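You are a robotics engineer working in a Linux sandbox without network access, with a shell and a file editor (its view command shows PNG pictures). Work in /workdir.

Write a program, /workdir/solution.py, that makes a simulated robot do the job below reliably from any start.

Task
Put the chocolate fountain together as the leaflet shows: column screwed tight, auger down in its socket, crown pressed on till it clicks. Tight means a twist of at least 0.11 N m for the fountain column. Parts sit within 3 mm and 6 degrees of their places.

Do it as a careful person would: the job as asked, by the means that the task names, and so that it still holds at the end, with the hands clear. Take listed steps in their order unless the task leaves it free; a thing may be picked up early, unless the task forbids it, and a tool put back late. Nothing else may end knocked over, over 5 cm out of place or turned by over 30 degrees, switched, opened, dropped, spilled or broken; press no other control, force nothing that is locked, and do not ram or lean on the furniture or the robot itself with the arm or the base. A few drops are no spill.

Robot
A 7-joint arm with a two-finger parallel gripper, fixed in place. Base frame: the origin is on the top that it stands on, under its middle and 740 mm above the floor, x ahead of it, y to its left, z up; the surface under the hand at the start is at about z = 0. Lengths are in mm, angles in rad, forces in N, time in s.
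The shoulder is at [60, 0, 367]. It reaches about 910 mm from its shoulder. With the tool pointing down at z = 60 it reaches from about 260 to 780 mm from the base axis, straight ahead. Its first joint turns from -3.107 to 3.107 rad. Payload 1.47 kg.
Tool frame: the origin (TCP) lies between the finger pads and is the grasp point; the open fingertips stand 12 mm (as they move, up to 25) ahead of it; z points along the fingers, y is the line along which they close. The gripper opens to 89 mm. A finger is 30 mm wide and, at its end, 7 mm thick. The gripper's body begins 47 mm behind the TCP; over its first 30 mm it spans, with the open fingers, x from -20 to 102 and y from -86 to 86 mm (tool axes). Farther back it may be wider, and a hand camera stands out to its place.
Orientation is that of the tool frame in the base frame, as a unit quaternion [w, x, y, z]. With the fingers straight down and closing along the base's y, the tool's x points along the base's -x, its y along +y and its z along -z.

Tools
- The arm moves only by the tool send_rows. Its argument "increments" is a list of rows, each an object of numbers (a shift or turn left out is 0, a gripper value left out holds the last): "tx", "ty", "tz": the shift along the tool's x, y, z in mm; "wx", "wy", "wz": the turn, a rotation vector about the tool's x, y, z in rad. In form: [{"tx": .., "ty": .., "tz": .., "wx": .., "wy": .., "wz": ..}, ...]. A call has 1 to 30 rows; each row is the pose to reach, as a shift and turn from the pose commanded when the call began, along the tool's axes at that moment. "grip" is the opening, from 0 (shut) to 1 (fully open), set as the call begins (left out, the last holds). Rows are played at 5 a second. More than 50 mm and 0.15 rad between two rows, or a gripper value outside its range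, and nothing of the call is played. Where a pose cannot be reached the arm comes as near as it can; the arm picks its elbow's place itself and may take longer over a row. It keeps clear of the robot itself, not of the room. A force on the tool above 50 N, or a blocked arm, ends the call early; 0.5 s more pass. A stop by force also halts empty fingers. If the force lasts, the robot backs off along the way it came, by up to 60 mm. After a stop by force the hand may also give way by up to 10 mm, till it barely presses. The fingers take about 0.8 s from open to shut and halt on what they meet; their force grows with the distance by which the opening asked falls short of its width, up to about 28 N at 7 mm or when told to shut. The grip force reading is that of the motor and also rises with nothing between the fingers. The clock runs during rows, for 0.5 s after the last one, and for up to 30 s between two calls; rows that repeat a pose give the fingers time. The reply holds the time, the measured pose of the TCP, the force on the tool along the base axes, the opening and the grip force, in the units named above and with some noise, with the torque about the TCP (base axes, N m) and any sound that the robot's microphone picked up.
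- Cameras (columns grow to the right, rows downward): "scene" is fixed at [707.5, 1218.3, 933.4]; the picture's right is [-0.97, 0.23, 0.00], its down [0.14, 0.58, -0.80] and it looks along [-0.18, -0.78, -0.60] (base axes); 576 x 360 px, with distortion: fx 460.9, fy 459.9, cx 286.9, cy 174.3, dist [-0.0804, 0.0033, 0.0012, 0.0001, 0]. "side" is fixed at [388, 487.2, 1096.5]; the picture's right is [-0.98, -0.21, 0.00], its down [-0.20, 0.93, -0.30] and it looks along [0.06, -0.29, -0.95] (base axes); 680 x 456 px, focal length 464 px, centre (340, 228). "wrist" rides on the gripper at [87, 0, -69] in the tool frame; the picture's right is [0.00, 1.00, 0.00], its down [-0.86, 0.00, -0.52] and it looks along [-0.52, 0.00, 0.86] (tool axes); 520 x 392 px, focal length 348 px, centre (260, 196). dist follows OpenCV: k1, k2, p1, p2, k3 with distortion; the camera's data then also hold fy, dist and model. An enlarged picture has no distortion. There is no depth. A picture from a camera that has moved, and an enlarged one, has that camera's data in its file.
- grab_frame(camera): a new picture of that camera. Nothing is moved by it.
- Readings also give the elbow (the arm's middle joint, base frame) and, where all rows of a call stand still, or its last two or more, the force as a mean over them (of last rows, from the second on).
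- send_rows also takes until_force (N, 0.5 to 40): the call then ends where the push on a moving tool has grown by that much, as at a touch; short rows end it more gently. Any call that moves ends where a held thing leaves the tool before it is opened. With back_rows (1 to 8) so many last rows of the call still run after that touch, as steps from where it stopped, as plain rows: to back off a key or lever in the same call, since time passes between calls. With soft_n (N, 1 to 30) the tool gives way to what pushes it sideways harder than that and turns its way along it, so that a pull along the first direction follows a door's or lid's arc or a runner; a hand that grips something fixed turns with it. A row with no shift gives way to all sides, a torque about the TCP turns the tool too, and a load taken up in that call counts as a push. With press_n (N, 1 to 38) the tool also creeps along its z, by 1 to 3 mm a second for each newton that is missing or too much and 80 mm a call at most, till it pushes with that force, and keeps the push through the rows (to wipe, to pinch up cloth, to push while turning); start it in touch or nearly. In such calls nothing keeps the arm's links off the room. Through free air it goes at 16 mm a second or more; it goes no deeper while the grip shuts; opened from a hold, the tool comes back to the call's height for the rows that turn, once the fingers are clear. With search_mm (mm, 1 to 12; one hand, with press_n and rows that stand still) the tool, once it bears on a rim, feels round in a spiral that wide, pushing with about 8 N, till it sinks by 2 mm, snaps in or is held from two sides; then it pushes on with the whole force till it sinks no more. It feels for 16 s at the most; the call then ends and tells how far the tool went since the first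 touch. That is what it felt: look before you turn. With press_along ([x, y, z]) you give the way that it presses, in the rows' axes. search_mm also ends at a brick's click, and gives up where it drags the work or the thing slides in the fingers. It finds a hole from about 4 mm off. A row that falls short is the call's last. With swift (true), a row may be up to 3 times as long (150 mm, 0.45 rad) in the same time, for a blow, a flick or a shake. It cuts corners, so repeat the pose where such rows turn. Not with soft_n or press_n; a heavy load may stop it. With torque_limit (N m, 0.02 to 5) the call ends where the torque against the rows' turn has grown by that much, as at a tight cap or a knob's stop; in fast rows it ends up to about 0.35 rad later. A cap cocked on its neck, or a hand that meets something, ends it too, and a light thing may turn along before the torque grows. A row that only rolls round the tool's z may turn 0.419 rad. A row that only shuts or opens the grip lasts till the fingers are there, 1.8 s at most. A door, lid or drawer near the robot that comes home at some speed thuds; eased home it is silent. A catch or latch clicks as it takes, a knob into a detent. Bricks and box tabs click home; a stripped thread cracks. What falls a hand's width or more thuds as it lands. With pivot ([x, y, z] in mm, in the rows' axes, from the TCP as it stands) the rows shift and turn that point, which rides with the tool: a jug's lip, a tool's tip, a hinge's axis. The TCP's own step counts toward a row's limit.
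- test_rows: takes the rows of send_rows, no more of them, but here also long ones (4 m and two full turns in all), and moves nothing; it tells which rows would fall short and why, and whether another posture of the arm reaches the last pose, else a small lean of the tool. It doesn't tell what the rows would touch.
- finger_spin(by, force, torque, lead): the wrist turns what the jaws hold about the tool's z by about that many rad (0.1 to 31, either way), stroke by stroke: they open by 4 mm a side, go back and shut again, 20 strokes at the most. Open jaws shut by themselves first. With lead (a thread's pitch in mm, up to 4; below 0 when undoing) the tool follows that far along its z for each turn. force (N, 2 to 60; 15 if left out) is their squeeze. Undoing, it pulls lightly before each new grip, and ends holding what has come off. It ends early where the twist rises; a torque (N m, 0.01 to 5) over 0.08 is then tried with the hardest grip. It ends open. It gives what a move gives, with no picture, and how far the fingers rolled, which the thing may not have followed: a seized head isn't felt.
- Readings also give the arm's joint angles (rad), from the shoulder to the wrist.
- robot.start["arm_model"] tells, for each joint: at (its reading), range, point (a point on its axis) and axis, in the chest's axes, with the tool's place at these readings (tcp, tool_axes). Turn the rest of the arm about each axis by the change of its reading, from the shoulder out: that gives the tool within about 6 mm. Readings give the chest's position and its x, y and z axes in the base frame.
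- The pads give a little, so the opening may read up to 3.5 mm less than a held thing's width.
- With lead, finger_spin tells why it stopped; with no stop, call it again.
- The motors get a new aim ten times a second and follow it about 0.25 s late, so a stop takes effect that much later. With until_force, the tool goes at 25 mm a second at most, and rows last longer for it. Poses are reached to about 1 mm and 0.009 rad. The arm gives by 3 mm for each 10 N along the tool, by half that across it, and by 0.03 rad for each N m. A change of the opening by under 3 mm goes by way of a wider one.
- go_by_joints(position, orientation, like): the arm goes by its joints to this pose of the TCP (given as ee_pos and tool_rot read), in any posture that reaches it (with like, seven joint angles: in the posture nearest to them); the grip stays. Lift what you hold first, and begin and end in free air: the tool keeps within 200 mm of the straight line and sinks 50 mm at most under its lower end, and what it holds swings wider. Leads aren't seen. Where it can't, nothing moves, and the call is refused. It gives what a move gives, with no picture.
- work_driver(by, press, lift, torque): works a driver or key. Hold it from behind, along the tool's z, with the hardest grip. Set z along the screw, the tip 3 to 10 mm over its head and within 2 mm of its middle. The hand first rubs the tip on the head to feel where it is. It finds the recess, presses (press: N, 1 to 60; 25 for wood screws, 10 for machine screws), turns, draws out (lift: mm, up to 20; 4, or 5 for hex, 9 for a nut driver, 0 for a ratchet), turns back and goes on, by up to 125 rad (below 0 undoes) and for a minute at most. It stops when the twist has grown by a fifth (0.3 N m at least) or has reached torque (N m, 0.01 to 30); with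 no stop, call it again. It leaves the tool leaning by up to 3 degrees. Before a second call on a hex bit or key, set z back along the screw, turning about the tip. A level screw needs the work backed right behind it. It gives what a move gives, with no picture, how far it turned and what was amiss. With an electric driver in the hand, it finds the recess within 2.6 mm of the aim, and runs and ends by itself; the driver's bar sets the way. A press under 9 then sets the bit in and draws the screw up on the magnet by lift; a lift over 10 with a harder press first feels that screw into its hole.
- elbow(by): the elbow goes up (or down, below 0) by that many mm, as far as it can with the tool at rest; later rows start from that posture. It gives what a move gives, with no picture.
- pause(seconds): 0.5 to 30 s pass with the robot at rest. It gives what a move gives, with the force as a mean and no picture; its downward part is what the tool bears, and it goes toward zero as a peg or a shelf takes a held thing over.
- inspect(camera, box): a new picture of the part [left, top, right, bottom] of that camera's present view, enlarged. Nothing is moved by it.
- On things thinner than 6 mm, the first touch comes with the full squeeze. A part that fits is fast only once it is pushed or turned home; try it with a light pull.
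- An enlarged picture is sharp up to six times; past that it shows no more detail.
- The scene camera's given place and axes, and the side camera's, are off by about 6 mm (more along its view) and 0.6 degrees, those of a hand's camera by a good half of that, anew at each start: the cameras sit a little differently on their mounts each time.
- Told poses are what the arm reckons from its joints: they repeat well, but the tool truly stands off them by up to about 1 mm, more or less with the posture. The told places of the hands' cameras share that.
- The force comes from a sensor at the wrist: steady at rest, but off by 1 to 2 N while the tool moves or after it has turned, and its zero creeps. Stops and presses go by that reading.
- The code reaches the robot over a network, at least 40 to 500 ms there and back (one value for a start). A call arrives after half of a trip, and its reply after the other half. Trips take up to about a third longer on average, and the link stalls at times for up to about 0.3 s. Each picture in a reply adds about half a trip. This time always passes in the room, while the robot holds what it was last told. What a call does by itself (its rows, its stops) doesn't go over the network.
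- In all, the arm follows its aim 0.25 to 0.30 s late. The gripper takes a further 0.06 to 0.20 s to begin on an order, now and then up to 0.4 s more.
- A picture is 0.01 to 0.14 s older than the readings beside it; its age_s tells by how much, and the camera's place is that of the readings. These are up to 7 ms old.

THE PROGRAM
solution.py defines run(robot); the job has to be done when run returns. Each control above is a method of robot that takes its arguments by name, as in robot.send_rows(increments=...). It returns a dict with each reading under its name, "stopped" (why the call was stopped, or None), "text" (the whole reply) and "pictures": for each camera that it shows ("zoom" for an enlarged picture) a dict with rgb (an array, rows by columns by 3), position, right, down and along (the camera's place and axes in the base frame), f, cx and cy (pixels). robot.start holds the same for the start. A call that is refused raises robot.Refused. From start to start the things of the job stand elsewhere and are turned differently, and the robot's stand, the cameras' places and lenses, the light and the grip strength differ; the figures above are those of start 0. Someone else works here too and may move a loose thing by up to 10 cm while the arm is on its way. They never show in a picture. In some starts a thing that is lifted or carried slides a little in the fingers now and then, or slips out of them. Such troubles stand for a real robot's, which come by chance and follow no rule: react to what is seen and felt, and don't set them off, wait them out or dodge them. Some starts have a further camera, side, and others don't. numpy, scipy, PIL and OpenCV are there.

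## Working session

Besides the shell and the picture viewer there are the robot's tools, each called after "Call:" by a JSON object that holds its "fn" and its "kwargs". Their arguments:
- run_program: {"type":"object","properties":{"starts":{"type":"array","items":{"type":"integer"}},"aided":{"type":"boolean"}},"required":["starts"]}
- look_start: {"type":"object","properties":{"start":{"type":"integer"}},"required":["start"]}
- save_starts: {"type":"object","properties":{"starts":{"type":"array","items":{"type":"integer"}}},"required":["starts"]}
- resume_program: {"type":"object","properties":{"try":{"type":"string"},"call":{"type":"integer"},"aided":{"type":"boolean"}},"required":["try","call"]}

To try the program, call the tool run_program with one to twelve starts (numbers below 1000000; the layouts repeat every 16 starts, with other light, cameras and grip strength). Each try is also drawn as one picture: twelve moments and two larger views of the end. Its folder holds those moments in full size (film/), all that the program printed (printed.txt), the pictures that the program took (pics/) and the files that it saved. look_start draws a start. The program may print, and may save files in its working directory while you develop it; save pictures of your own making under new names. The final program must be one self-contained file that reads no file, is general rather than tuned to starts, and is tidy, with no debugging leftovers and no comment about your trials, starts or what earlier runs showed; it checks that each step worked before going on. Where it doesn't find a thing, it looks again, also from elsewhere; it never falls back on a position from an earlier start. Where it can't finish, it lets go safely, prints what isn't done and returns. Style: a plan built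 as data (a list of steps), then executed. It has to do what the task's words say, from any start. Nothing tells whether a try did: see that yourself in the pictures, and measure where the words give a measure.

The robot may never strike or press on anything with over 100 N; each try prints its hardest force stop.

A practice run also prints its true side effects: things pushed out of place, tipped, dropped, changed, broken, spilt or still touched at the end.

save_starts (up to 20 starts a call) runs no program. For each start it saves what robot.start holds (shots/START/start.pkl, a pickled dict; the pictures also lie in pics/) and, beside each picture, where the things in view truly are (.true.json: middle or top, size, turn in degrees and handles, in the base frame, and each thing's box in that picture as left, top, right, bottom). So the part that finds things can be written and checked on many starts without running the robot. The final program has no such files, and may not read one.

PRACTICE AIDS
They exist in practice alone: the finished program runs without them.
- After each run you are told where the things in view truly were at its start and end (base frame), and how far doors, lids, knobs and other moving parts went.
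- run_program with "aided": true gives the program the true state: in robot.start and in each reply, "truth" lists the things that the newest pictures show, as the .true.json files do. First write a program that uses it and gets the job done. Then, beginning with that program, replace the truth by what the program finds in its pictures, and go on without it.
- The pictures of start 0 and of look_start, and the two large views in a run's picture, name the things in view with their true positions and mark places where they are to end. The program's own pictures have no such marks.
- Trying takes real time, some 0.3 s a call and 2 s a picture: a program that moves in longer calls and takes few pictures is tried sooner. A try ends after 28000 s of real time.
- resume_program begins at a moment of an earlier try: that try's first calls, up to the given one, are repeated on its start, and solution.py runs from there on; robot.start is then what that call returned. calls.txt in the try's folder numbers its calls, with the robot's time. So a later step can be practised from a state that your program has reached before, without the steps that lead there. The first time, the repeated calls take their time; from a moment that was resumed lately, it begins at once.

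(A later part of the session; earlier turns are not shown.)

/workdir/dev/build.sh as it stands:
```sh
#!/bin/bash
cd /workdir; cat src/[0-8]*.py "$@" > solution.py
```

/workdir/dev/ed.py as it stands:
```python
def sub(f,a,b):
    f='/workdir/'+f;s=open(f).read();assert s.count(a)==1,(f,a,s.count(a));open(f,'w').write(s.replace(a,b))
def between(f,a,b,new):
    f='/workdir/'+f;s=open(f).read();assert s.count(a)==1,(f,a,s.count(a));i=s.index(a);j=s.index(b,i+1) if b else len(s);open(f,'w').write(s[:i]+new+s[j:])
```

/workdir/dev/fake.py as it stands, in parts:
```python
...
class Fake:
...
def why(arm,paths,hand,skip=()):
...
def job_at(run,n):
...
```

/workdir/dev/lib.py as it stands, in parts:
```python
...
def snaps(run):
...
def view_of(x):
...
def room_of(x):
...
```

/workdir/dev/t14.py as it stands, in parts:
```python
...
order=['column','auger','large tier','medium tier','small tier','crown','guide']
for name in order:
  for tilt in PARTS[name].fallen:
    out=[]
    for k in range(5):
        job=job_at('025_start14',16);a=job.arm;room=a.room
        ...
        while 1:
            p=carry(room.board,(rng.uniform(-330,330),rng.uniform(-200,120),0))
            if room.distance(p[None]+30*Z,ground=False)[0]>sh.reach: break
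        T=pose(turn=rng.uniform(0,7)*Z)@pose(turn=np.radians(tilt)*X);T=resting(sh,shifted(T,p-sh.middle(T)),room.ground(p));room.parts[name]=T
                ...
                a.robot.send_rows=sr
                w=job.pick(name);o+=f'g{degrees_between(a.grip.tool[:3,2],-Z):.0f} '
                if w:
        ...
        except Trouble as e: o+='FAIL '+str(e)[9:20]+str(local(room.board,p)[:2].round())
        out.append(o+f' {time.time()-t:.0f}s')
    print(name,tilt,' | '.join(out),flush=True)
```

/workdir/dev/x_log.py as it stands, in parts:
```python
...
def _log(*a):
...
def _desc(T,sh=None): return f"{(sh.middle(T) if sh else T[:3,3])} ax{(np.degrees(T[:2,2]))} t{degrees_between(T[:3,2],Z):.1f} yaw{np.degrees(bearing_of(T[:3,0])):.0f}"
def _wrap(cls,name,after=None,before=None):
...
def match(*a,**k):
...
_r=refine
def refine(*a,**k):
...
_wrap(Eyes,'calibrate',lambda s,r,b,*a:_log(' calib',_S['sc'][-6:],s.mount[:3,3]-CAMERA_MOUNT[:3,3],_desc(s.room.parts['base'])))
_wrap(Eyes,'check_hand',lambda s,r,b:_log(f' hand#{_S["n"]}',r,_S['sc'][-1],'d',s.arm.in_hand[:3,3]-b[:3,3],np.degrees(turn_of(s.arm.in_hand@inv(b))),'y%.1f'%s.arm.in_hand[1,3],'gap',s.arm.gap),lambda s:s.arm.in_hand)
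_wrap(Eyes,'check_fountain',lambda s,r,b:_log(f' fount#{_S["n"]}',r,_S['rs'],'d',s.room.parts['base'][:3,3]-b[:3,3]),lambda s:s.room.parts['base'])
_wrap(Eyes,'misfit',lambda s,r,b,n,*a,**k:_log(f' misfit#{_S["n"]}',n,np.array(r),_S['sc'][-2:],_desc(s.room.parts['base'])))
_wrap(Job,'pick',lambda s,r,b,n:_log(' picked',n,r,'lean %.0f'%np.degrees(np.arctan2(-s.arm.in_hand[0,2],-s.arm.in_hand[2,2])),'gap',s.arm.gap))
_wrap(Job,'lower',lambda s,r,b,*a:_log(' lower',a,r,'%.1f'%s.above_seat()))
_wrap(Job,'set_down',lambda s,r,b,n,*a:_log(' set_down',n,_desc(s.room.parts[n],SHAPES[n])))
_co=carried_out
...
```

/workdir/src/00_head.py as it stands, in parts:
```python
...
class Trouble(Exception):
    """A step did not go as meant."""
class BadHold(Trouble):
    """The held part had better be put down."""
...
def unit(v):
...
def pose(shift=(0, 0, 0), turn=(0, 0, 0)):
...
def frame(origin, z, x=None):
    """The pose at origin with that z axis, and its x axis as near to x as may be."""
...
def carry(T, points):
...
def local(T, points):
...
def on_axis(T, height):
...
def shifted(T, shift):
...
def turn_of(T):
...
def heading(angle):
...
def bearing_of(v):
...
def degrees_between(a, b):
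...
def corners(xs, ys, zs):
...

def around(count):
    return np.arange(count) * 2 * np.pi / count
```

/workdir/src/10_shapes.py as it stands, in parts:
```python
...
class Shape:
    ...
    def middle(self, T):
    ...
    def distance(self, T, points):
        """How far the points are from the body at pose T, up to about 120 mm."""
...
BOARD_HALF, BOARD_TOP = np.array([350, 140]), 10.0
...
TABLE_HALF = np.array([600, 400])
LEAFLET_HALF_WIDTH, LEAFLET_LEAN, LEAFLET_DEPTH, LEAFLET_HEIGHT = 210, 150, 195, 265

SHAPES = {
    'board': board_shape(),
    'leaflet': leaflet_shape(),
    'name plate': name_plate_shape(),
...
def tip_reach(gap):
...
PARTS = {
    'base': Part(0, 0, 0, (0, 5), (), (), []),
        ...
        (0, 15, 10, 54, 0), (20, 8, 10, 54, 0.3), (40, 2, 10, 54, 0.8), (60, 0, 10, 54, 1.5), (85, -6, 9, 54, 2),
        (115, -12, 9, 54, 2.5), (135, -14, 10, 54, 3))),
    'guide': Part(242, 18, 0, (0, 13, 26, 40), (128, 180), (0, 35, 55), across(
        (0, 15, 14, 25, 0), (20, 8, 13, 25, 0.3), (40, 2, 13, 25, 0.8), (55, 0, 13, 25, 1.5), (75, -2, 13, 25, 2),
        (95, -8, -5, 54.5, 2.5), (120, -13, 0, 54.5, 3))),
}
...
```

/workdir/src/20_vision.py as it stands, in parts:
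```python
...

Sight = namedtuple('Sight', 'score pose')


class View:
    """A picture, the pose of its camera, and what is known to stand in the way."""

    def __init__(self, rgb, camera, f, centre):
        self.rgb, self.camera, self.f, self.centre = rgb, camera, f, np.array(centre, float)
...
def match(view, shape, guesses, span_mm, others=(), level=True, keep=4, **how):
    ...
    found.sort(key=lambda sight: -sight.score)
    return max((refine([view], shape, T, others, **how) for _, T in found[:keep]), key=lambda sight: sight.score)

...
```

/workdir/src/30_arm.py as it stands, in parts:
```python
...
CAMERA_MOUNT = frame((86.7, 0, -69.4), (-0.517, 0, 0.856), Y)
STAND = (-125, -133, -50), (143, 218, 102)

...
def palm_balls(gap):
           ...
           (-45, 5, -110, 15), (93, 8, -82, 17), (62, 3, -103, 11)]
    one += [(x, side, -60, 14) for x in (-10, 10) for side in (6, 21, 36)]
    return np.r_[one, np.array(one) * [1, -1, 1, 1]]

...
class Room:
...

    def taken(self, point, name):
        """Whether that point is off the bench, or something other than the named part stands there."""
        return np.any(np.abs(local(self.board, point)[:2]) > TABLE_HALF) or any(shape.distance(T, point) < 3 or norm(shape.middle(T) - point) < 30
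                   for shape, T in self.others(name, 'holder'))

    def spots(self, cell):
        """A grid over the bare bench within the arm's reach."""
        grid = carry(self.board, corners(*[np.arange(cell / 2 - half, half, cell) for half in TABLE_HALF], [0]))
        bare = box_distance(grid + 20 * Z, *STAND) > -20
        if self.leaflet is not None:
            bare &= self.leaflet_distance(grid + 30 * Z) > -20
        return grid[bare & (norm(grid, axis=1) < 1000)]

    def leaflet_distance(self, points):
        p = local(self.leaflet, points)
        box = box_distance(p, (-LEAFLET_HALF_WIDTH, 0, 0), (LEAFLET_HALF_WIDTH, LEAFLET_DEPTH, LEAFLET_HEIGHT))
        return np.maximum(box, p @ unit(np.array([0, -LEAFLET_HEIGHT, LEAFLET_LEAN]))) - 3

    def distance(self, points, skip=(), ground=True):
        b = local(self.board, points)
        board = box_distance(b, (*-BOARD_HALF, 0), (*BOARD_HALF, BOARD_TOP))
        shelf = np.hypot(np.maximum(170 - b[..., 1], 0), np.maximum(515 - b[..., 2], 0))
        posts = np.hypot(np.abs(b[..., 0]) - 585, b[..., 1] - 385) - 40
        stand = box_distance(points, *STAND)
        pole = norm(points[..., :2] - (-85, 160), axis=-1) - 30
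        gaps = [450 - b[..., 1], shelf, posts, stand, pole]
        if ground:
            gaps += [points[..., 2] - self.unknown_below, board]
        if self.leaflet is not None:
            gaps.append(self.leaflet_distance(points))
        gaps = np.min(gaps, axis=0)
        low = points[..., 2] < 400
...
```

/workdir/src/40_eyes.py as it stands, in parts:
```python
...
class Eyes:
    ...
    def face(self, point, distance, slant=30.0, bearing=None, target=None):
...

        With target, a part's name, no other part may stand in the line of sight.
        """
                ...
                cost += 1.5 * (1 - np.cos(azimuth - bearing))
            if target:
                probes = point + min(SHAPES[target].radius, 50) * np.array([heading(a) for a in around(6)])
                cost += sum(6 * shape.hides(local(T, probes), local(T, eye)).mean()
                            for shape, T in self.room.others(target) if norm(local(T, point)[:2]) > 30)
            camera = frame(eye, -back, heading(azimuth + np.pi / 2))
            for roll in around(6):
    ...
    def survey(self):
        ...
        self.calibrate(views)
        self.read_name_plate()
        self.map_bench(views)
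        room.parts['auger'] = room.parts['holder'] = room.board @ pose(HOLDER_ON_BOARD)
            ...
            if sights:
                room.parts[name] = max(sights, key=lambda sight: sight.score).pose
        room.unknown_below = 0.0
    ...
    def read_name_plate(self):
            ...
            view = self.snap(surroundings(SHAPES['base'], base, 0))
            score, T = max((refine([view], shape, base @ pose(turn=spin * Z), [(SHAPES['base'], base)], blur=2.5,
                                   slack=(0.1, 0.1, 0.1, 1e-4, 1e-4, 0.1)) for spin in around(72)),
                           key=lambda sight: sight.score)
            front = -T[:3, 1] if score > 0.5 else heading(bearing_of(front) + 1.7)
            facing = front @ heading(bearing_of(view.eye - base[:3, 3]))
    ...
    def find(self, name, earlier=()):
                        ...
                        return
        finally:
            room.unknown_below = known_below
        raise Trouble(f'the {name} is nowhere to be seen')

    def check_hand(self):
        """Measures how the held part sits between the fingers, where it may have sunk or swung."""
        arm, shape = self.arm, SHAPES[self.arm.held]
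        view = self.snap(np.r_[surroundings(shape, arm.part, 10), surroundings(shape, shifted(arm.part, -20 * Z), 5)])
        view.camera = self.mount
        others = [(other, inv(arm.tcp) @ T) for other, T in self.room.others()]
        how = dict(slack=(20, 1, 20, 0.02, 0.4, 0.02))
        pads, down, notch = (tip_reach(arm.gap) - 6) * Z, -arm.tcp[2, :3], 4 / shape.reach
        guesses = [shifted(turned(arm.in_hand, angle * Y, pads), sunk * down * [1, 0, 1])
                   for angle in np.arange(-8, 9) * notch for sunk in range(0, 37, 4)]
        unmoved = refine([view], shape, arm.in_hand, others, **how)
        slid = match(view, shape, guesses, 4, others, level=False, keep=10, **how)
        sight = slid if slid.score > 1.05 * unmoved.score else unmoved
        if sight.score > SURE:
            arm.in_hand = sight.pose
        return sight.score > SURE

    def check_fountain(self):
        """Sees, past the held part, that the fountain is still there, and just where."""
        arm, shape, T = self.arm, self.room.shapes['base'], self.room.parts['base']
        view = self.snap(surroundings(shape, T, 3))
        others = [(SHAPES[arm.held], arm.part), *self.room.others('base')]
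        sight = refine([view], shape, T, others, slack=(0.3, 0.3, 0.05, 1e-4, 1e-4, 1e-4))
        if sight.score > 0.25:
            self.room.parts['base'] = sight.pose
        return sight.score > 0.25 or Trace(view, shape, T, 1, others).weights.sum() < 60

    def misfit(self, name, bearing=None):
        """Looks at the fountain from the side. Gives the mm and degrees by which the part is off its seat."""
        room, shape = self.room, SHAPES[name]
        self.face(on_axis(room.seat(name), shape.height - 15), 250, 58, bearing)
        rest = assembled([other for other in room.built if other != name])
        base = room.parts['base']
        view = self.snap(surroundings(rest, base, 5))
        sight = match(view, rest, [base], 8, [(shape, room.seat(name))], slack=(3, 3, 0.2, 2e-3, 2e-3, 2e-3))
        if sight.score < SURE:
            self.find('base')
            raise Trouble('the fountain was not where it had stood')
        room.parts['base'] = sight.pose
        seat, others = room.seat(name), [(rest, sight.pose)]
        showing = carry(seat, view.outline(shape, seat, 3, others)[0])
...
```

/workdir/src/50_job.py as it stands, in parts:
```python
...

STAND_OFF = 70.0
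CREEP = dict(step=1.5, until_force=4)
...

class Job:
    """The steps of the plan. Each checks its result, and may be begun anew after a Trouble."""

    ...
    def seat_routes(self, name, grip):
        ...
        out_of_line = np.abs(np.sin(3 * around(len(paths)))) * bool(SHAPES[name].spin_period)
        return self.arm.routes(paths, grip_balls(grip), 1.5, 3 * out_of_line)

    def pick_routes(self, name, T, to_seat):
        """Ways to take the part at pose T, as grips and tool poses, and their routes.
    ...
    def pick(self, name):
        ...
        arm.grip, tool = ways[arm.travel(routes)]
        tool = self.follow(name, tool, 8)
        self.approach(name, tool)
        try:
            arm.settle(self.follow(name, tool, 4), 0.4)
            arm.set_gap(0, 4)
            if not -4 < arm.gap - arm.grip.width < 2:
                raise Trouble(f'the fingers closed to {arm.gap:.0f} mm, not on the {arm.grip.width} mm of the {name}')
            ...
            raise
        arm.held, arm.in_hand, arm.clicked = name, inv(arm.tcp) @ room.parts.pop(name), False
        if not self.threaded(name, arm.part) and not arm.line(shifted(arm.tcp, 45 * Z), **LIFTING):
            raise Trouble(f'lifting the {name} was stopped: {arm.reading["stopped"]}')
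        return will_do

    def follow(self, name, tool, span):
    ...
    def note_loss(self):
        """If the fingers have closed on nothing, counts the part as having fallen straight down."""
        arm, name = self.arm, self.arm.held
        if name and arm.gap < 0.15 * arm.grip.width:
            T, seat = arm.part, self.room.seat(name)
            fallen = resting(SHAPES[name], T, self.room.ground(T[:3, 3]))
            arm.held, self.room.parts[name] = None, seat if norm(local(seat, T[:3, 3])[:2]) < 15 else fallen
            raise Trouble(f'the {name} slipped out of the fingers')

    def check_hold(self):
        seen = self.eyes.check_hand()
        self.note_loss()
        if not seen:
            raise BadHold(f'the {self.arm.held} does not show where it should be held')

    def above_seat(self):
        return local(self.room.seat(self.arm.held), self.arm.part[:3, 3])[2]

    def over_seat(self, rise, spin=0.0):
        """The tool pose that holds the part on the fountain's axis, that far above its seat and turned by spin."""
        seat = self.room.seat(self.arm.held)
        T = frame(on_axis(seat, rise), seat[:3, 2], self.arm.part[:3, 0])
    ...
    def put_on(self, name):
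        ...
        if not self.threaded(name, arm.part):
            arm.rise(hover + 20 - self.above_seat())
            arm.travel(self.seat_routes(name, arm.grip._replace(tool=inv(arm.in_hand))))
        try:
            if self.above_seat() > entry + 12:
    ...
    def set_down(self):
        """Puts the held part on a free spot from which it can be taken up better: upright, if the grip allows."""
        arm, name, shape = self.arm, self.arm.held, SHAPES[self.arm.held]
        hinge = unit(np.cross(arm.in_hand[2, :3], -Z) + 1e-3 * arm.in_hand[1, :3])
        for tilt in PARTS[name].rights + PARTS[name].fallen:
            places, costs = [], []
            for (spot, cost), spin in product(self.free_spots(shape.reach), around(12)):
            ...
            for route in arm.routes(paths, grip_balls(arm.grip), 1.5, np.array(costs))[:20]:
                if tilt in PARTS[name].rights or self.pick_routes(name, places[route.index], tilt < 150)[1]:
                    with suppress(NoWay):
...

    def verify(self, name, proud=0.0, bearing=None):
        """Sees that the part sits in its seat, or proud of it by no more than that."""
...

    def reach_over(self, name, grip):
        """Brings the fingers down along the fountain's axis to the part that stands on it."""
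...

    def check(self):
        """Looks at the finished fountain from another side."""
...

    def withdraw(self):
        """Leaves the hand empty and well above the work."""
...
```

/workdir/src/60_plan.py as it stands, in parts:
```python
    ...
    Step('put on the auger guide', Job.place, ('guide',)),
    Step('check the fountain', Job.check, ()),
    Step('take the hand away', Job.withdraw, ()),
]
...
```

View /workdir/v/a.png

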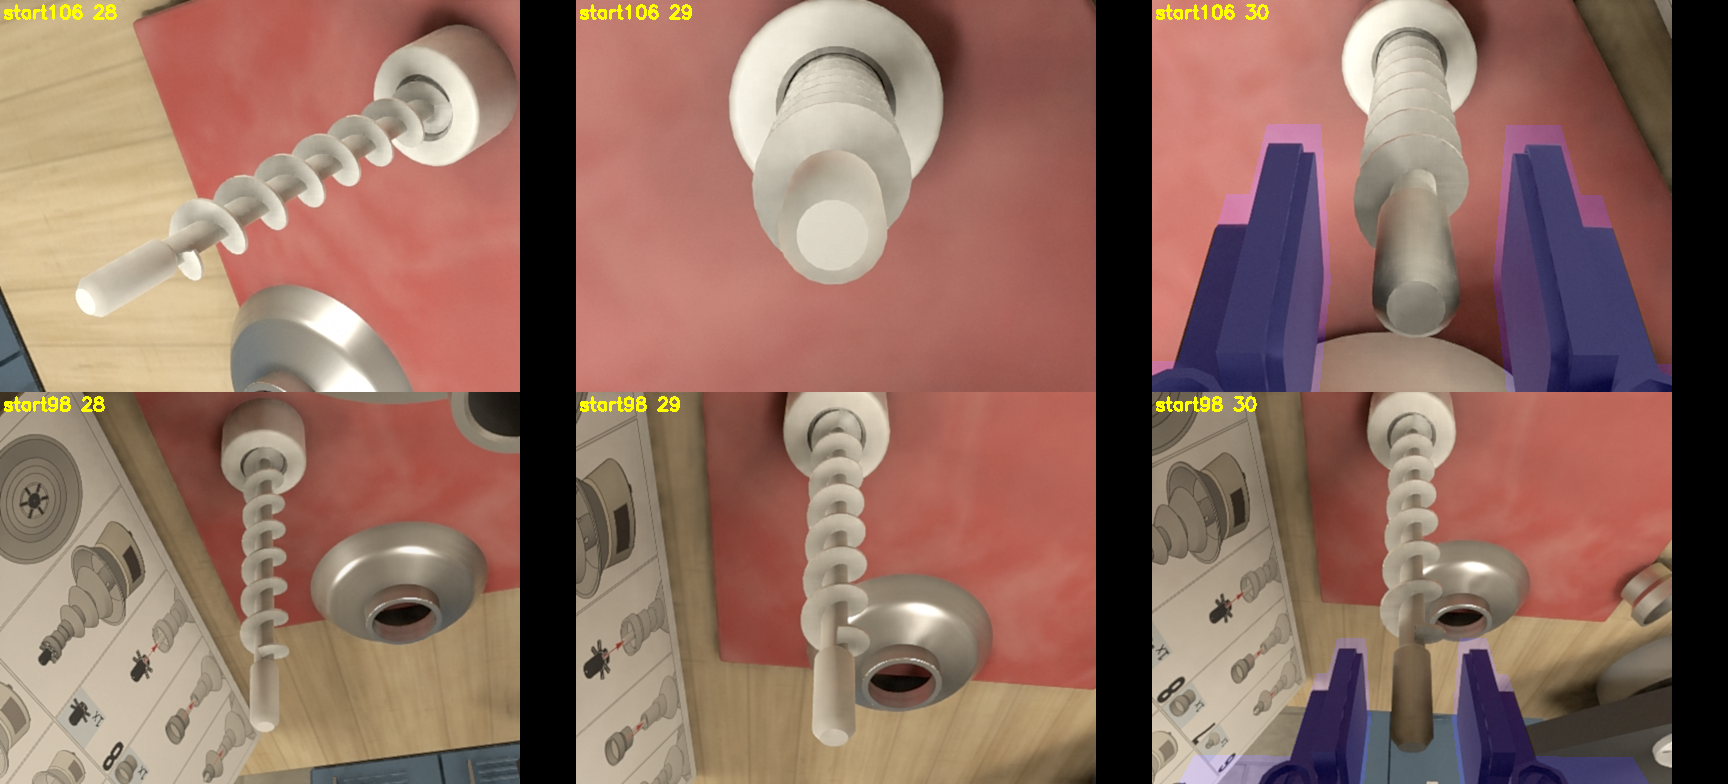

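```bash
cd /workdir/dev && cat > e1.py <<'E'
from ed import *
# --- arm and room
sub('src/30_arm.py',"""    one += [(x, side, -60, 14) for x in (-10, 10) for side in (6, 21, 36)]
""","""    one += [(x, side, -60, 14) for x in (-10, 10) for side in (6, 21, 36)] + [(24, 4, -52, 6), (24, 14, -52, 6)]
""")
between('src/30_arm.py',"    def taken(self","    def distance(self, points, skip",'''    def taken(self, point, name):
        """Whether that point is off the bench, or something other than the named part stands there."""
        if np.any(np.abs(local(self.board, point)[:2]) > TABLE_HALF) or self.leaflet_distance(point) < 0:
            return True
        return any(shape.distance(T, point) < 3 or norm(shape.middle(T) - point) < 30
                   for shape, T in self.others(name, 'holder'))

    def spots(self, cell):
        """A grid over the bare bench within the arm's reach."""
        grid = carry(self.board, corners(*[np.arange(cell / 2 - half, half, cell) for half in TABLE_HALF], [0]))
        free = np.minimum(box_distance(grid + 20 * Z, *STAND), self.leaflet_distance(grid + 30 * Z))
        return grid[(free > -20) & (norm(grid, axis=1) < 1000)]

    def leaflet_distance(self, points, open_sides=False):
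        """The leaflet's stand is a wedge, of which only the sheet, the foot and a narrower prop are solid."""
        if self.leaflet is None:
            return np.full(np.shape(points)[:-1], np.inf)
        p = local(self.leaflet, points)
        box = box_distance(p, (-LEAFLET_HALF_WIDTH, 0, 0), (LEAFLET_HALF_WIDTH, LEAFLET_DEPTH, LEAFLET_HEIGHT))
        sheet = p @ unit(np.array([0, -LEAFLET_HEIGHT, LEAFLET_LEAN]))
        hollow = np.min([-sheet - 6, p[..., 2] - 4, np.abs(p[..., 0]) - LEAFLET_PROP], axis=0)
        return np.max([box, sheet, hollow] if open_sides else [box, sheet], axis=0) - 2

''')
sub('src/30_arm.py',"""        gaps = [450 - b[..., 1], shelf, posts, stand, pole]
        if ground:
            gaps += [points[..., 2] - self.unknown_below, board]
        if self.leaflet is not None:
            gaps.append(self.leaflet_distance(points))
""","""        gaps = [450 - b[..., 1], shelf, posts, stand, pole, self.leaflet_distance(points, open_sides=True)]
        if ground:
            gaps += [points[..., 2] - self.unknown_below, board]
""")
sub('src/10_shapes.py',"LEAFLET_HALF_WIDTH, LEAFLET_LEAN, LEAFLET_DEPTH, LEAFLET_HEIGHT = 210, 150, 195, 265","LEAFLET_HALF_WIDTH, LEAFLET_PROP, LEAFLET_LEAN, LEAFLET_DEPTH, LEAFLET_HEIGHT = 210, 140, 150, 195, 265")
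# --- eyes
between('src/40_eyes.py',"            if target:\n","            camera = frame(eye",'''            if target:
                probes = point + min(SHAPES[target].reach, 50) * np.array([heading(a) for a in around(6)])
                sight_lines = np.linspace(probes, eye, 60)[4:]
                cost += 6 * np.mean(self.room.distance(sight_lines, (target,), ground=False).min(0) < 4)
''')
sub('src/40_eyes.py',"With target, a part's name, no other part may stand in the line of sight.","With target, a part's name, nothing else should stand in the line of sight.")
sub('src/40_eyes.py',"""        finally:
            room.unknown_below = known_below
        raise""","""        finally:
            room.unknown_below = known_below
            if last is not None:
                room.parts.setdefault(name, last)
        raise""")
sub('src/40_eyes.py',"        self.read_name_plate()\n","")
sub('src/40_eyes.py',"""base @ pose(turn=spin * Z), [(SHAPES['base'], base)], blur""","""base @ pose(turn=spin * Z), self.room.others(), blur""")
between('src/40_eyes.py',"    def check_hand(self)",None,'''    def check_hand(self):
        """Measures how the held part sits between the fingers.

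        It may be as it was, have sunk, or have swung too; the simplest of these that fits the picture counts.
        """
        arm, shape = self.arm, SHAPES[self.arm.held]
        view = self.snap(np.r_[surroundings(shape, arm.part, 10), surroundings(shape, shifted(arm.part, -20 * Z), 5)])
        pads = frame(on_axis(arm.tcp, tip_reach(arm.gap) - 6), arm.tcp[:3, 1], -Z)
        view.camera, T = inv(pads) @ view.camera, inv(pads) @ arm.part
        others = [(other, inv(pads) @ place) for other, place in self.room.others()]
        guesses = [pose(sunk * X, angle * Z) @ T for angle in np.arange(-8, 9) * 4 / shape.reach
                   for sunk in range(0, 37, 4)]
        swung = match(view, shape, guesses, 4, others, level=False, keep=10, slack=(20, 20, 1, 0.02, 0.02, 0.4))
        sunk = refine([view], shape, swung.pose, others, slack=(20, 0.02, 1, 0.02, 0.02, 1e-3), expected=T)
        unmoved = refine([view], shape, T, others, slack=(0.05, 0.05, 1, 0.02, 0.02, 2e-3))
        _, sight = max((1.15, unmoved), (1.1, sunk), (1.0, swung), key=lambda fit: fit[0] * fit[1].score)
        if sight.score > SURE:
            arm.in_hand = inv(arm.tcp) @ pads @ sight.pose
        return sight.score > SURE

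    def check_fountain(self):
        """Sees, past the held part, that the fountain is still there, and just where."""
        arm, shape, T = self.arm, self.room.shapes['base'], self.room.parts['base']
        view = self.snap(surroundings(shape, T, 3))
        others = [(SHAPES[arm.held], arm.part), *self.room.others('base')]
        sight = refine([view], shape, T, others, slack=(0.3, 0.3, 0.05, 1e-4, 1e-4, 1e-4))
        if sight.score > 0.25:
            self.room.parts['base'] = sight.pose
        return sight.score > 0.25 or Trace(view, shape, T, 1, others).weights.sum() < 60

    def side_look(self, name, rise, bearing):
        """A close picture of the part that far above its seat, with the camera's pose in the fountain's frame."""
        room, shape, fountain = self.room, SHAPES[name], self.room.shapes['base']
        self.face(on_axis(room.seat(name), rise + shape.height - 15), 250, 58, bearing)
        view = self.snap(surroundings(fountain, room.parts['base'], 5))
        sight = match(view, fountain, [room.parts['base']], 8, [(shape, room.seat(name) @ pose(rise * Z))],
                      slack=(3, 3, 0.2, 2e-3, 2e-3, 2e-3))
        if sight.score < SURE:
            self.find('base')
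            room.parts[name] = room.seat(name) @ pose(rise * Z)
            raise Trouble('the fountain was not where it had stood')
        room.parts['base'] = sight.pose
        T = room.seat(name) @ pose(rise * Z)
        showing = carry(T, view.outline(shape, T, 3, [(fountain, sight.pose)])[0])
        view = self.snap((showing[:, None] + corners((-10, 10), (-10, 10), (-10 - rise, 25))).reshape(-1, 3))
        view.camera = inv(sight.pose) @ view.camera
        return view

    def measure(self, name):
        """Looks from two sides at how the part sits on the fountain. Tells whether it is there at all."""
        room, shape = self.room, SHAPES[name]
        rise = max(0.0, local(room.seat(name), room.parts[name][:3, 3])[2])
        views = [self.side_look(name, rise, None)]
        views.append(self.side_look(name, rise, bearing_of(room.parts['base'][:3, :3] @ -views[0].eye)))
        others, slack = [(room.shapes['base'], pose())], (1, 1, 20, 0.05, 0.05, 0.5)
        guesses = [T for up in np.arange(0, rise + 26, 5)
                   for T in attitudes(shape, pose((PARTS[name].seat + up) * Z), (0,))]
        fits = [match(view, shape, guesses, 4, others, level=False, slack=slack).pose for view in views]
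        sight = max((refine(views, shape, T, others, blur=2.5, slack=slack) for T in fits), key=lambda s: s.score)
        if sight.score > SURE:
            room.parts[name] = room.parts['base'] @ sight.pose
        return sight.score > SURE


''')
# --- job
sub('src/50_job.py',"return self.arm.routes(paths, grip_balls(grip), 1.5, 3 * out_of_line)","return self.arm.routes(paths, grip_balls(grip), 1.5, 3 * out_of_line, skip=(name,))")
sub('src/50_job.py',"""        tool = self.follow(name, tool, 8)
        self.approach(name, tool)
        try:
            arm.settle(self.follow(name, tool, 4), 0.4)
            arm.set_gap(0, 4)
            if not -4 < arm.gap - arm.grip.width < 2:""","""        turns = [room.parts[name][:3, 0]]
        tool = self.follow(name, tool, 8)
        turns.append(room.parts[name][:3, 0])
        self.approach(name, tool)
        try:
            arm.settle(self.follow(name, tool, 4), 0.4)
            arm.set_gap(0, 4)
            if not -4.5 < arm.gap - arm.grip.width < 3:""")
sub('src/50_job.py',"""        arm.held, arm.in_hand, arm.clicked = name, inv(arm.tcp) @ room.parts.pop(name), False
""","""        T = room.parts.pop(name)
        T = frame(T[:3, 3], T[:3, 2], most_typical(turns + [T[:3, 0]]))
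        arm.held, arm.in_hand, arm.clicked = name, inv(arm.tcp) @ T, False
""")
sub('src/00_head.py',"def around(count):","def most_typical(vectors):\n    return min(vectors, key=lambda v: norm(np.array(vectors) - v, axis=1).sum())\n\n\ndef around(count):")
between('src/50_job.py',"    def verify(self","    def reach_over",'''    def misfit(self, name, proud):
        """What is wrong with how the part sits in its seat, where it may stand proud by so much; or None."""
        T = inv(self.room.seat(name)) @ self.room.parts[name]
        beside, above, askew = norm(SHAPES[name].middle(T)[:2]), T[2, 3], degrees_between(T[:3, 2], Z)
        if beside > 2 or not -2 < above < proud + 2 or askew > 4:
            return f'the {name} is {above:.1f} mm above its seat, {beside:.1f} mm beside it and {askew:.0f} degrees askew'
        return None

    def verify(self, name, proud=0.0):
        fault = self.misfit(name, proud) if self.eyes.measure(name) else f'the {name} does not show in its seat'
        if fault:
            raise Trouble(fault)
        if not proud:
            self.room.build(name)

    def survey(self):
        self.eyes.survey()

    def fetch(self, name):
        """Finds the part and takes it up, unless it turns out to be in its seat."""
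        room = self.room
        if name in room.parts and self.threaded(name, room.parts[name]) and self.eyes.measure(name):
            if not self.misfit(name, PARTS[name].proud):
                return
        else:
            if SHAPES[name].spin_period:
                self.eyes.read_name_plate()
            self.eyes.find(name)
        if not self.pick(name):
            self.check_hold()
            raise BadHold(f'the {name} has to be put down and gripped anew')

    def place(self, name):
        """Fetches the part and puts it on the fountain."""
        self.note_loss()
        try:
            if not self.arm.held:
                self.fetch(name)
            if self.arm.held:
                self.check_hold()
                self.put_on(name)
        except (BadHold, NoWay):
            if self.arm.held:
                self.set_down()
                self.eyes.find('base')
            raise
        self.verify(name, PARTS[name].proud)

''')
between('src/50_job.py',"    def check(self)","    def withdraw","")
sub('src/60_plan.py',"    Step('check the fountain', Job.check, ()),\n","")
sub('dev/x_log.py',"""_wrap(Eyes,'misfit',lambda s,r,b,n,*a,**k:_log(f' misfit#{_S["n"]}',n,np.array(r),_S['sc'][-2:],_desc(s.room.parts['base'])))""",
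"""_wrap(Eyes,'measure',lambda s,r,b,n,*a,**k:_log(f' measure#{_S["n"]}',n,r,_S['sc'][-4:],_S['rs'],_desc(pose(-SHAPES[n].height/2*Z)@inv(s.room.seat(n))@s.room.parts[n],SHAPES[n]),'base',_desc(s.room.parts['base'])))
_wrap(Eyes,'read_name_plate',lambda s,r,b:_log(f' plate#{_S["n"]}',_desc(s.room.parts['base'])))""")
sub('dev/x_log.py',"""lambda s,r,b,n,*a:_log(' set_down',n,_desc(s.room.parts[n],SHAPES[n])))""","""lambda s,r,n:_log(' set_down',n,_desc(s.room.parts[n],SHAPES[n])),lambda s:s.arm.held)""")
sub('dev/x_log.py',"""r,_S['sc'][-1],'d',s.arm""","""r,_S['sc'][-1],_S['rs'],'d',s.arm""")
E
python e1.py
cat > t17.py <<'E'
from fake import *
import re
# replay the in-hand checks of a run
for run in sys.argv[1:]:
    L=open(f'../runs/{run}/log.txt').read();S=snaps(run);cur=None;last=None
    for m in re.finditer(r'(picked)|hand#(\d+) (.*)',L):
        if m[1]: cur=None;continue
        n=int(m[2]);x=S[n];x['grip']=None
        f=Fake(0);job=Job(f);a=job.arm;a.room=room_of(x);a.held=x['held'];job.eyes.mount=x['mount']
        q=Rotation.from_matrix(x['tcp'][:3,:3]).as_quat();a.reading=dict(ee_pos=x['tcp'][:3,3],tool_rot=[q[3],*q[:3]],finger_gap=x['gap'])
        first=cur is None
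        a.in_hand=b=x['in_hand'] if cur is None else cur
        job.eyes.snap=lambda *_:view_of(x)
        import lib;sc=[];_r=lib.refine
        def rf(*a,**k): s=_r(*a,**k);sc.append(s.score);return s
        lib.refine=rf;ok=job.eyes.check_hand();lib.refine=_r;cur=a.in_hand
        sh=SHAPES[a.held];d=sh.middle(cur)-sh.middle(b);w=np.degrees(turn_of(cur@inv(b)))
        if first or norm(d)>0.35 or norm(w)>0.7 or sc[-1]<0.45: print(run[4:],n,a.held,ok,np.array([max(sc[:-2]),*sc[-2:]]),d,w.round(1))
E
python t17.py 026_start106 026_start98 025_start9 025_start1
```

```text
start106 18 column True [0.68 0.67 0.67] [0.04 0.1  0.01] [ 0.1  0.  -0.1]
start106 31 auger True [0.32 0.32 0.43] [0.03 0.18 0.02] [ 0.2 -0.  -0. ]
start106 33 auger True [0.28 0.35 0.34] [0.02 0.13 0.01] [ 0.  -0.  -0.2]
start106 35 auger True [0.44 0.44 0.45] [0.01 0.15 0.01] [-0.1  0.  -0.1]
start106 41 large tier True [0.68 0.66 0.66] [ 0.   -0.16 -0.03] [ 0.1 -0.  -0.1]
start106 51 medium tier True [0.73 0.73 0.7 ] [-0.02  0.05 -0.04] [ 0. -0.  0.]
start106 78 small tier True [0.81 0.78 0.78] [0.04 0.28 0.03] [-0.1 -0.1 -0. ]
start106 88 crown True [0.83 0.83 0.81] [-0.07 -0.06 -0.09] [0.1 0.  0. ]
start106 100 guide True [0.69 0.69 0.68] [-0.03  0.29 -0.02] [-0.1  0.   0.1]
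start106 112 guide True [0.51 0.61 0.61] [-0.    0.21 -0.01] [0.3 0.  0.2]
start98 18 column True [0.43 0.39 0.36] [-1.16  1.03  1.41] [-0.3 -0.   0.5]
start98 20 column True [0.57 0.5  0.37] [ 1.24 -0.16 -0.53] [-0.1 -0.7  0.2]
start98 31 auger True [0.53 0.52 0.52] [0.03 1.04 0.01] [-0.1 -0.  -0.7]
start98 44 large tier True [0.69 0.64 0.65] [-0.04  0.25  0.01] [-0.  -0.1  0. ]
start98 54 medium tier True [0.8  0.76 0.76] [-0.04 -0.13  0.01] [ 0.  0. -0.]
start98 64 small tier True [0.82 0.8  0.79] [ 0.   -0.09 -0.03] [-0.2 -0.   0. ]
start98 74 crown True [0.76 0.75 0.75] [-0.   -0.16  0.  ] [ 0. -0. -0.]
start98 86 guide True [0.72 0.7  0.53] [ 0.35 -0.04 -0.97] [0.  0.  0.4]
start9 18 column True [0.71 0.71 0.71] [-0.    0.12 -0.01] [-0.  0.  0.]
start9 31 auger True [0.39 0.42 0.2 ] [0.02 0.4  7.  ] [0. 0. 0.]
start9 32 auger True [0.42 0.4  0.4 ] [0.01 0.31 0.  ] [-0.2 -0.  -0.1]
start9 34 auger True [0.44 0.44 0.44] [0.  0.1 0. ] [-0.1 -0.   0. ]
start9 41 large tier True [0.61 0.57 0.58] [-0.04  0.01  0.03] [ 0.  0. -0.]
start9 56 medium tier True [0.8  0.77 0.78] [0.07 0.1  0.01] [ 0.  -0.1 -0. ]
start9 66 small tier True [0.78 0.78 0.78] [0.02 0.03 0.02] [ 0. -0. -0.]
start9 76 crown True [0.8  0.73 0.64] [ 0.01 -0.76  0.6 ] [ 0.2 -0.1 -0. ]
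start9 88 guide True [0.64 0.6  0.57] [-0.02  0.44 -0.02] [-0.5  0.   0.7]
start9 100 guide True [0.35 0.14 0.53] [-0.02  0.14 -0.02] [ 0.2  0.  -0.6]
start9 104 guide True [0.67 0.54 0.54] [ 1.41 -0.26 -1.5 ] [-0.1  0.3 -0. ]
start1 19 column True [0.71 0.71 0.19] [ 0.   -0.39 26.91] [-0. -0.  0.]
start1 36 auger True [0.45 0.44 0.17] [0.08 0.4  7.25] [0.3 0.  0. ]
start1 37 auger True [0.38 0.37 0.38] [ 0.02 -0.09  0.01] [-0.   0.  -0.2]
start1 39 auger True [0.41 0.4  0.41] [0.01 0.01 0.  ] [-0.  -0.  -0.1]
start1 49 large tier True [0.66 0.59 0.59] [-0.07 -0.11 -0.02] [-0.  -0.1  0. ]
start1 59 medium tier True [0.84 0.81 0.82] [ 0.07 -0.24  0.01] [-0.  -0.1  0. ]
start1 69 small tier True [0.85 0.85 0.82] [-0.09 -0.05 -0.07] [-0.1  0.   0. ]
start1 79 crown True [0.77 0.77 0.77] [-0.02 -0.54 -0.02] [0.1 0.  0. ]
start1 93 guide True [0.67 0.6  0.57] [ 1.4  -0.33 -1.86] [0.2 0.4 0.7]
```

```bash
cd /workdir/dev && cat > e1.py <<'E'
from ed import *
sub('src/40_eyes.py',"""        _, sight = max((1.15, unmoved), (1.1, sunk), (1.0, swung), key=lambda fit: fit[0] * fit[1].score)
        if sight.score > SURE:
            arm.in_hand = inv(arm.tcp) @ pads @ sight.pose
        return sight.score > SURE
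""","""        score, T = best_of([Sight(unmoved.score + 0.08, unmoved.pose), Sight(sunk.score + 0.05, sunk.pose), swung])
        if score > SURE:
            arm.in_hand = inv(arm.tcp) @ pads @ T
        return score > SURE
""")
sub('src/20_vision.py',"""Sight = namedtuple('Sight', 'score pose')

""","""Sight = namedtuple('Sight', 'score pose')


def best_of(sights):
    return max(sights, key=lambda sight: sight.score)

""")
sub('src/20_vision.py',"return max((refine([view], shape, T, others, **how) for _, T in found[:keep]), key=lambda sight: sight.score)","return best_of(refine([view], shape, T, others, **how) for _, T in found[:keep])")
sub('src/40_eyes.py',"max((refine(views, shape, T, others, blur=2.5, slack=slack) for T in fits), key=lambda s: s.score)","best_of(refine(views, shape, T, others, blur=2.5, slack=slack) for T in fits)")
sub('src/40_eyes.py',"max(sights, key=lambda sight: sight.score).pose","best_of(sights).pose")
between('src/40_eyes.py',"            score, T = max((refine","            front = -T","""            score, T = best_of(refine([view], shape, base @ pose(turn=spin * Z), self.room.others(), blur=2.5,
                                      slack=(0.1, 0.1, 0.1, 1e-4, 1e-4, 0.1)) for spin in around(72))
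""")
sub('src/10_shapes.py',"(115, -12, 9, 54, 2.5), (135, -14, 10, 54, 3))),","(110, -10, -14.5, 41, 2.5), (120, -14, -12.5, 41, 2.5))),")
sub('src/10_shapes.py',"(95, -8, -5, 54.5, 2.5), (120, -13, 0, 54.5, 3))),","(80, -2, -4, 54, 2.5), (95, -8, -5, 54, 2.5), (120, -13, -2, 54, 3), (150, -19, 7, 54, 3))),")
between('src/50_job.py',"        for tilt in PARTS[name].rights + PARTS","            places, costs = [], []","""        lying = [(tilt, ready) for tilt in PARTS[name].fallen for ready in (True, False)]
        for tilt, ready in [(tilt, None) for tilt in PARTS[name].rights] + lying:
""")
sub('src/50_job.py',"if tilt in PARTS[name].rights or self.pick_routes(name, places[route.index], tilt < 150)[1]:","if ready is None or self.pick_routes(name, places[route.index], ready)[1]:")
sub('dev/t14.py',"for name in order:\n","for name in (sys.argv[2:] or order):\n")
sub('dev/t14.py',"for k in range(5):","for k in range(8):")
E
python e1.py; python t14.py 1 auger crown guide
```

```text
auger 90 g60 OK 0s | FAIL no free way[  77. -190.] 0s | FAIL no free way[  75. -188.] 0s | g60 OK 0s | FAIL no free way[-307. -189.] 0s | FAIL no free way[-314. -197.] 0s | FAIL no free way[163. 107.] 0s | g60 OK 0s
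crown 72 g40 OK 1s | FAIL no free way[-110.  -50.] 0s | g60 OK 1s | g20 OK 1s | g40 OK 1s | g60 OK 0s | g60 OK 1s | g40 OK 1s
crown 180 g120 d72 g85 OK 2s | g120 d72 g60 OK 2s | g120 d72 g60 OK 2s | g120 d72 g60 OK 2s | g120 d72 g85 OK 2s | g120 d72 g60 OK 2s | g110 d72 g60 OK 2s | g120 d72 g60 OK 2s
guide 128 g120 d128 g120 d128 g120 d128  21s | g120 d128 g120 d128 g120 d128  21s | g120 d128 g120 d128 g120 d128  20s | g95 d35 g0 OK 2s | g150 d128 g120 d128 g120 d128  22s | g120 d55 g0 OK 2s | g150 d128 g120 d128 g120 d128  25s | g95 d35 g0 OK 2s
guide 180 g150 d128 g120 d55 g0 OK 9s | g150 d128 g120 d128 g120 d128  23s | g150 d128 g120 d55 g0 OK 8s | g150 d128 g120 d55 g0 OK 8s | g150 d128 g120 d128 g120 d128  23s | g150 d128 g120 d128 g120 d128  22s | FAIL no free way[-118.  -52.] 0s | g150 d128 g120 d55 g0 OK 8s
```

```bash
cd /workdir/dev && cat > e1.py <<'E'
from ed import *
between('src/50_job.py',"    def pick_routes","        turns = [room",'''    def pick_routes(self, name, T):
        """Ways to take the part at pose T, as grips and tool poses, and their routes.

        Grips with which the part can be put on come first, then those with which it can be set upright.
        """
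        ways, routes = [], []
        for grip in PARTS[name].grips:
            tools = tool_poses(T, grip, 12 if name == 'guide' else 24)
            paths = [[backed(G), backed(G, STAND_OFF / 2), G, shifted(G, LIFT * Z)] for G in tools]
            found = self.arm.routes(paths, grip_balls(grip), 2, grip.cost, skip=(name,))
            if found:
                onward = least_cost(self.seat_routes(name, grip), 10 + least_tilt(name, grip) / 20)
                routes += [Route(cost + onward, len(ways) + index, joints) for cost, index, joints in found]
            ways += [(grip, G) for G in tools]
        return ways, sorted(routes, key=lambda route: route.cost)

    def pick(self, name):
        arm, room = self.arm, self.room
        ways, routes = self.pick_routes(name, room.parts[name])
        arm.grip, tool = ways[arm.travel(routes)]
''')
sub('src/50_job.py',"shifted(arm.tcp, 45 * Z), **LIFTING","shifted(arm.tcp, LIFT * Z), **LIFTING")
sub('src/50_job.py',"        return will_do\n","")
sub('src/50_job.py',"STAND_OFF = 70.0","STAND_OFF, LIFT = 70.0, 45.0")
sub('src/50_job.py',"""class Job:
""",'''def least_cost(routes, default):
    return routes[0].cost if routes else default


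def leaning(name, tool, tilt):
    """The pose of the part at rest at the origin, tilted by so many degrees as to raise the tool that holds it."""
    shape = SHAPES[name]
    T = pose(turn=np.radians(tilt) * unit(np.cross(tool[:3, 2], -Z) + 1e-3 * tool[:3, 1]))
    return resting(shape, shifted(T, -shape.middle(T)), 0)


def least_tilt(name, grip):
    """The least tilt at which the part can be let go on the bench with that grip."""
    balls = np.r_[grip_balls(grip), [WRIST_BALL]]
    return next((tilt for tilt in PARTS[name].rights + PARTS[name].fallen
                 if np.all(carry(leaning(name, grip.tool, tilt) @ grip.tool, balls[:, :3])[:, 2] > balls[:, 3] + 2)), 180)


class Job:
''')
sub('src/30_arm.py',"STAND = (","WRIST_BALL = (0, 0, -250, 75)\nSTAND = (")
between('src/50_job.py',"        arm, name, shape = self.arm, self.arm.held, SHAPES[self.arm.held]\n        hinge","    def misfit",'''        arm, name = self.arm, self.arm.held
        for tilt in PARTS[name].rights + PARTS[name].fallen:
            T, places, costs = leaning(name, inv(arm.in_hand), tilt), [], []
            for (spot, cost), spin in product(self.free_spots(SHAPES[name].reach), around(12)):
                places.append(pose(spot + self.room.ground(spot) * Z, spin * Z) @ T)
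                costs.append(cost)
            tools = [place @ inv(arm.in_hand) for place in places]
            paths = [[shifted(G, STAND_OFF * Z), G, backed(G)] for G in tools]
            routes = arm.routes(paths, grip_balls(arm.grip), 1.5, np.array(costs))[:25]
            if tilt in PARTS[name].fallen:
                routes.sort(key=lambda route: route.cost + least_cost(self.pick_routes(name, places[route.index])[1], 99))
            with suppress(NoWay):
                tool = tools[arm.travel(routes)]
                if arm.line(shifted(tool, 10 * Z), **GUARDED):
                    arm.line(shifted(tool, -8 * Z), **CREEP)
                return self.release()
        raise Trouble(f'there is no place to put the {name} down')

''')
sub('src/50_job.py',"""        if not self.pick(name):
            self.check_hold()
            raise BadHold(f'the {name} has to be put down and gripped anew')
""","        self.pick(name)\n")
sub('src/50_job.py',"""            arm.rise(hover + 20 - self.above_seat())
            arm.travel(self.seat_routes(name, arm.grip._replace(tool=inv(arm.in_hand))))
""","""            routes = self.seat_routes(name, arm.grip._replace(tool=inv(arm.in_hand)))
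            if not routes:
                raise BadHold(f'the {name} has to be put down and gripped anew')
            arm.rise(hover + 20 - self.above_seat())
            arm.travel(routes)
""")
sub('dev/t14.py',"w=job.pick(name);","job.pick(name);w=job.seat_routes(name,a.grip);")
sub('dev/t14.py',"        out.append(","""        if 'FAIL' in o and os.environ.get('W'):
            print(p,T[:3,2])
            for grip in PARTS[name].grips[5:]:
                paths=[[backed(G),G,shifted(G,45*Z)] for G in tool_poses(T,grip) if G[2,2]<-0.3]
                print(np.degrees(np.arctan2(grip.tool[0,2],-grip.tool[2,2])).round())
                if paths: why(a,paths,grip_balls(grip),(name,))
            sys.exit()
        out.append(""")
E
python e1.py; python t14.py 1 guide; W=1 python t14.py 1 auger
```

```text
guide 128 FAIL no free way[  8. 104.] 0s | g120 d55 g0 OK 1s | g120 d55 g0 OK 1s | g80 d35 g0 OK 1s | FAIL no free way[-112.   52.] 0s | g95 d35 g0 OK 1s | g120 d55 g0 OK 1s | FAIL no free way[-145.  -45.] 0s
guide 180 g150 d128 g95 d35 g0 OK 7s | g150 d128 g95 d35 g0 OK 9s | g150 d128 g95 d35 g0 OK 8s | g150 d128 g95 d35 g0 OK 8s | g150 d128 g95 d35 g0 OK 9s | g150 d128 g95 d35 g0 OK 9s | g150 d128 g95 d35 g0 OK 8s | g150 d128 g95 d35 g0 OK 8s
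[422.28 -65.73   0.03] [-0.59 -0.81  0.  ]
60.0
0 -29 -28 -12   2  25   -   8  -5 -28
1 -44 -30 -15  -7  -6  -7  -7  -9 -25
2 -26 -26 -14 -11  10   -  29  27   7
-60.0
0 -29 -28 -12   2  25  22   8  -4 -28
1 -44 -30 -15  -7  -6  -7  -7  -9 -25
2 -26 -26 -14 -11  10  29  29  27   7
80.0
0 -24 -21 -10   4  28   -   -   -   -
1 -42 -32 -28 -13  -4   -  -7   -   -
2 -39 -27 -14  -5  11   -  -5 -50   -
-80.0
0 -24 -20 -10   4  28  35   -   -   -
1 -42 -32 -28 -13  -4  -7  -7   - -72
2 -39 -26 -14  -5  11  29  -5 -50   -
```

```bash
cd /workdir/dev && cat > e1.py <<'E'
from ed import *
sub('dev/t14.py',">sh.reach: break",">sh.reach+30 and abs((np.abs(local(room.board,p)[:2])-BOARD_HALF).max())>sh.reach*0.8: break")
sub('dev/t14.py',"rng.uniform(-200,120)","rng.uniform(-280,120)")
E
python e1.py; python t14.py 2; cd ..; dev/build.sh dev/x_log.py
```

```text
column 94 g70 OK 1s | g70 OK 1s | g55 OK 1s | g55 OK 1s | g85 OK 1s | g120 d94 g55 OK 12s | g55 OK 1s | g55 OK 1s
Still running in the background as job /tmp/bash_jobs.1000/29a394e4ad35 (pid 4724).
```

```bash
kill -- -$(cat /tmp/bash_jobs.1000/29a394e4ad35/pid); cd /workdir/dev && sed -i 's/>sh.reach+30 and/>min(sh.reach+30,110) and/' t14.py && timeout 500 python t14.py 2 auger 'large tier' 'medium tier' 'small tier' crown guide; cd ..; dev/build.sh dev/x_log.py
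```

```text
auger 90 FAIL no free way[ 207. -243.] 0s | FAIL no free way[ 128. -237.] 0s | g60 OK 1s | g80 d90 FAIL no free way[-256. -272.] 6s | FAIL no free way[-257. -257.] 0s | FAIL no free way[-326. -221.] 0s | g80 d90 FAIL no free way[ 194. -259.] 6s | g60 OK 1s
large tier 180 g133 d62 g45 OK 2s | g133 d62 g45 OK 2s | g133 d62 g45 OK 2s | g133 d62 g45 OK 2s | g133 d62 g45 OK 2s | g133 d62 g45 OK 2s | g133 d62 g45 OK 1s | g133 d62 g45 OK 2s
medium tier 180 g134 d62 g30 OK 2s | g134 d62 g30 OK 2s | g134 d62 g30 OK 2s | g134 d62 g30 OK 2s | g134 d62 g30 OK 2s | g134 d62 g30 OK 2s | g134 d62 g30 OK 2s | g134 d62 g30 OK 2s
small tier 180 g135 d60 g0 OK 1s | g135 d60 g0 OK 1s | g135 d60 g0 OK 1s | g135 d60 g0 OK 2s | g135 d60 g0 OK 1s | g135 d60 g0 OK 2s | g135 d60 g0 OK 1s | g135 d60 g0 OK 1s
crown 72 g40 OK 1s | g40 OK 1s | g60 OK 1s | g40 OK 1s | g40 OK 1s | g40 OK 1s | g60 OK 1s | g60 OK 1s
crown 180 g110 d72 g60 OK 14s | g110 d72 g60 OK 15s | g110 d72 g60 OK 13s | g110 d72 g85 OK 14s | g110 d72 g60 OK 14s | g110 d72 g60 OK 13s | g110 d72 g60 OK 13s | g110 d72 g60 OK 13s
guide 128 g95 d35 g0 OK 1s | g150 d128 g95 d35 g0 OK 10s | g120 d55 g0 OK 2s | g80 d35 g0 OK 2s | g120 d55 g0 OK 2s | g95 d35 g0 OK 2s | g120 d55 g0 OK 2s | g95 d35 g0 OK 2s
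guide 180 g150 d128 g95 d35 g0 OK 11s | g150 d128 g95 d35 g0 OK 12s | g150 d128 g95 d35 g0 OK 9s | g150 d128 g95 d35 g0 OK 10s | g150 d128 g95 d35 g0 OK 11s | g150 d128 g95 d35 g0 OK 10s | g150 d128 g95 d35 g0 OK 10s | g150 d128 g95 d35 g0 OK 9s
```

```bash
cd /workdir/dev && W=1 timeout 100 python t14.py 2 auger; cat > t15.py <<'E'
from fake import *
job=job_at('025_start14',16);a=job.arm;room=a.room;room.build('column');room.parts.pop('auger');name='auger'
print(room.parts['base'][:3,3], a.model.limits)
for grip in PARTS[name].grips[5:]:
    seat=room.seat(name)
    paths = [[shifted(T, rise * seat[:3, 2]) for rise in np.linspace(job.hover(name), 0, 2)] + [backed(T)] for T in tool_poses(seat, grip)]
    print(np.degrees(np.arctan2(grip.tool[0,2],-grip.tool[2,2])).round())
    why(a,paths,grip_balls(grip),(name,))
E
python t15.py
```

```text
[291.63 -12.42   0.06] [-0.87  0.49  0.  ]
60.0
0 -82   -   -   -   -   -  12  -5   0
1 -87   -   -   -   - -18 -12  -7 -12
2 -89   -   -   -   -   -   7   3   5
-60.0
0 -75   -   -   -   -   - -20 -38 -47
1 -87 -104   -   - -63 -57 -51 -46 -42
2 -89   -   -   -   -   - -27 -36 -38
80.0
0 -49   -   -   -   -   -  56  42  25
1 -49 -50   -   -   -   1  -2  -6  -9
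2 -48   -   -   -   -   -  42  38  35
-80.0
0 -74   -   -   -   -   -  22   9  12
1 -71 -63   -   -   - -25 -22 -13  -9
2 -75   -   -   -   -   -   7  -3  -5
[ 499.77 -229.9     9.93] [[-3.05 -2.02 -3.05 -0.05 -3.05 -1.66 -3.05]
 [ 3.05  2.06  3.05  3.16  3.05  3.11  3.05]]
60.0
0   -   -   - 144 127 112  91  63  21 -17   3  39  15  36  29 -18 -50 -60 -60   -   -   -   -   -
1   -   1   1   1   1   1   1   1   1   1   -   1   1   1   1   1   1   1   1   1   -   -   -   -
2   -   -   -  63  63  63  63  63  45  38  20  14  38  63  53   0 -18 -19 -22   -   -   -   -   -
-60.0
0  15  36  29 -18 -50 -60 -60   -   -   -   -   -   -   -   - 144 127 112  91  63  21 -17  -6  39
1   1   1   1   1   1   1   1   1   -   -   -   -   -   1   1   1   1   1   1   1   1   1   1   1
2  38  63  53   0 -19 -19 -21   -   -   -   -   -   -   -   -  63  63  63  63  63  45  38  19  14
80.0
0   -   -   - 140 132 118 103  75  34   5  36  56  11  45  16 -31 -55 -60 -60   -   -   -   -   -
1   -   -   1   1   1   1   1   1   1   1   -   1   1   1   1   1   1   1   1   -   -   -   -   -
2   -   -   -  55  55  55  55  55  55  52   -   2  20  55  55  21 -14  -3   -   -   -   -   -   -
-80.0
0  11  45  16 -31 -55 -60 -60   -   -   -   -   -   -   -   - 150 132 118 103  75  34   5  43  56
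1   1   1   1   1   1   1   1   -   -   -   -   -   -   -   1   1   1   1   1   1   1   1   1   1
2  20  55  55  21 -14  -3   -   -   -   -   -   -   -   -   -  55  55  55  55  55  55  52   -   2
```

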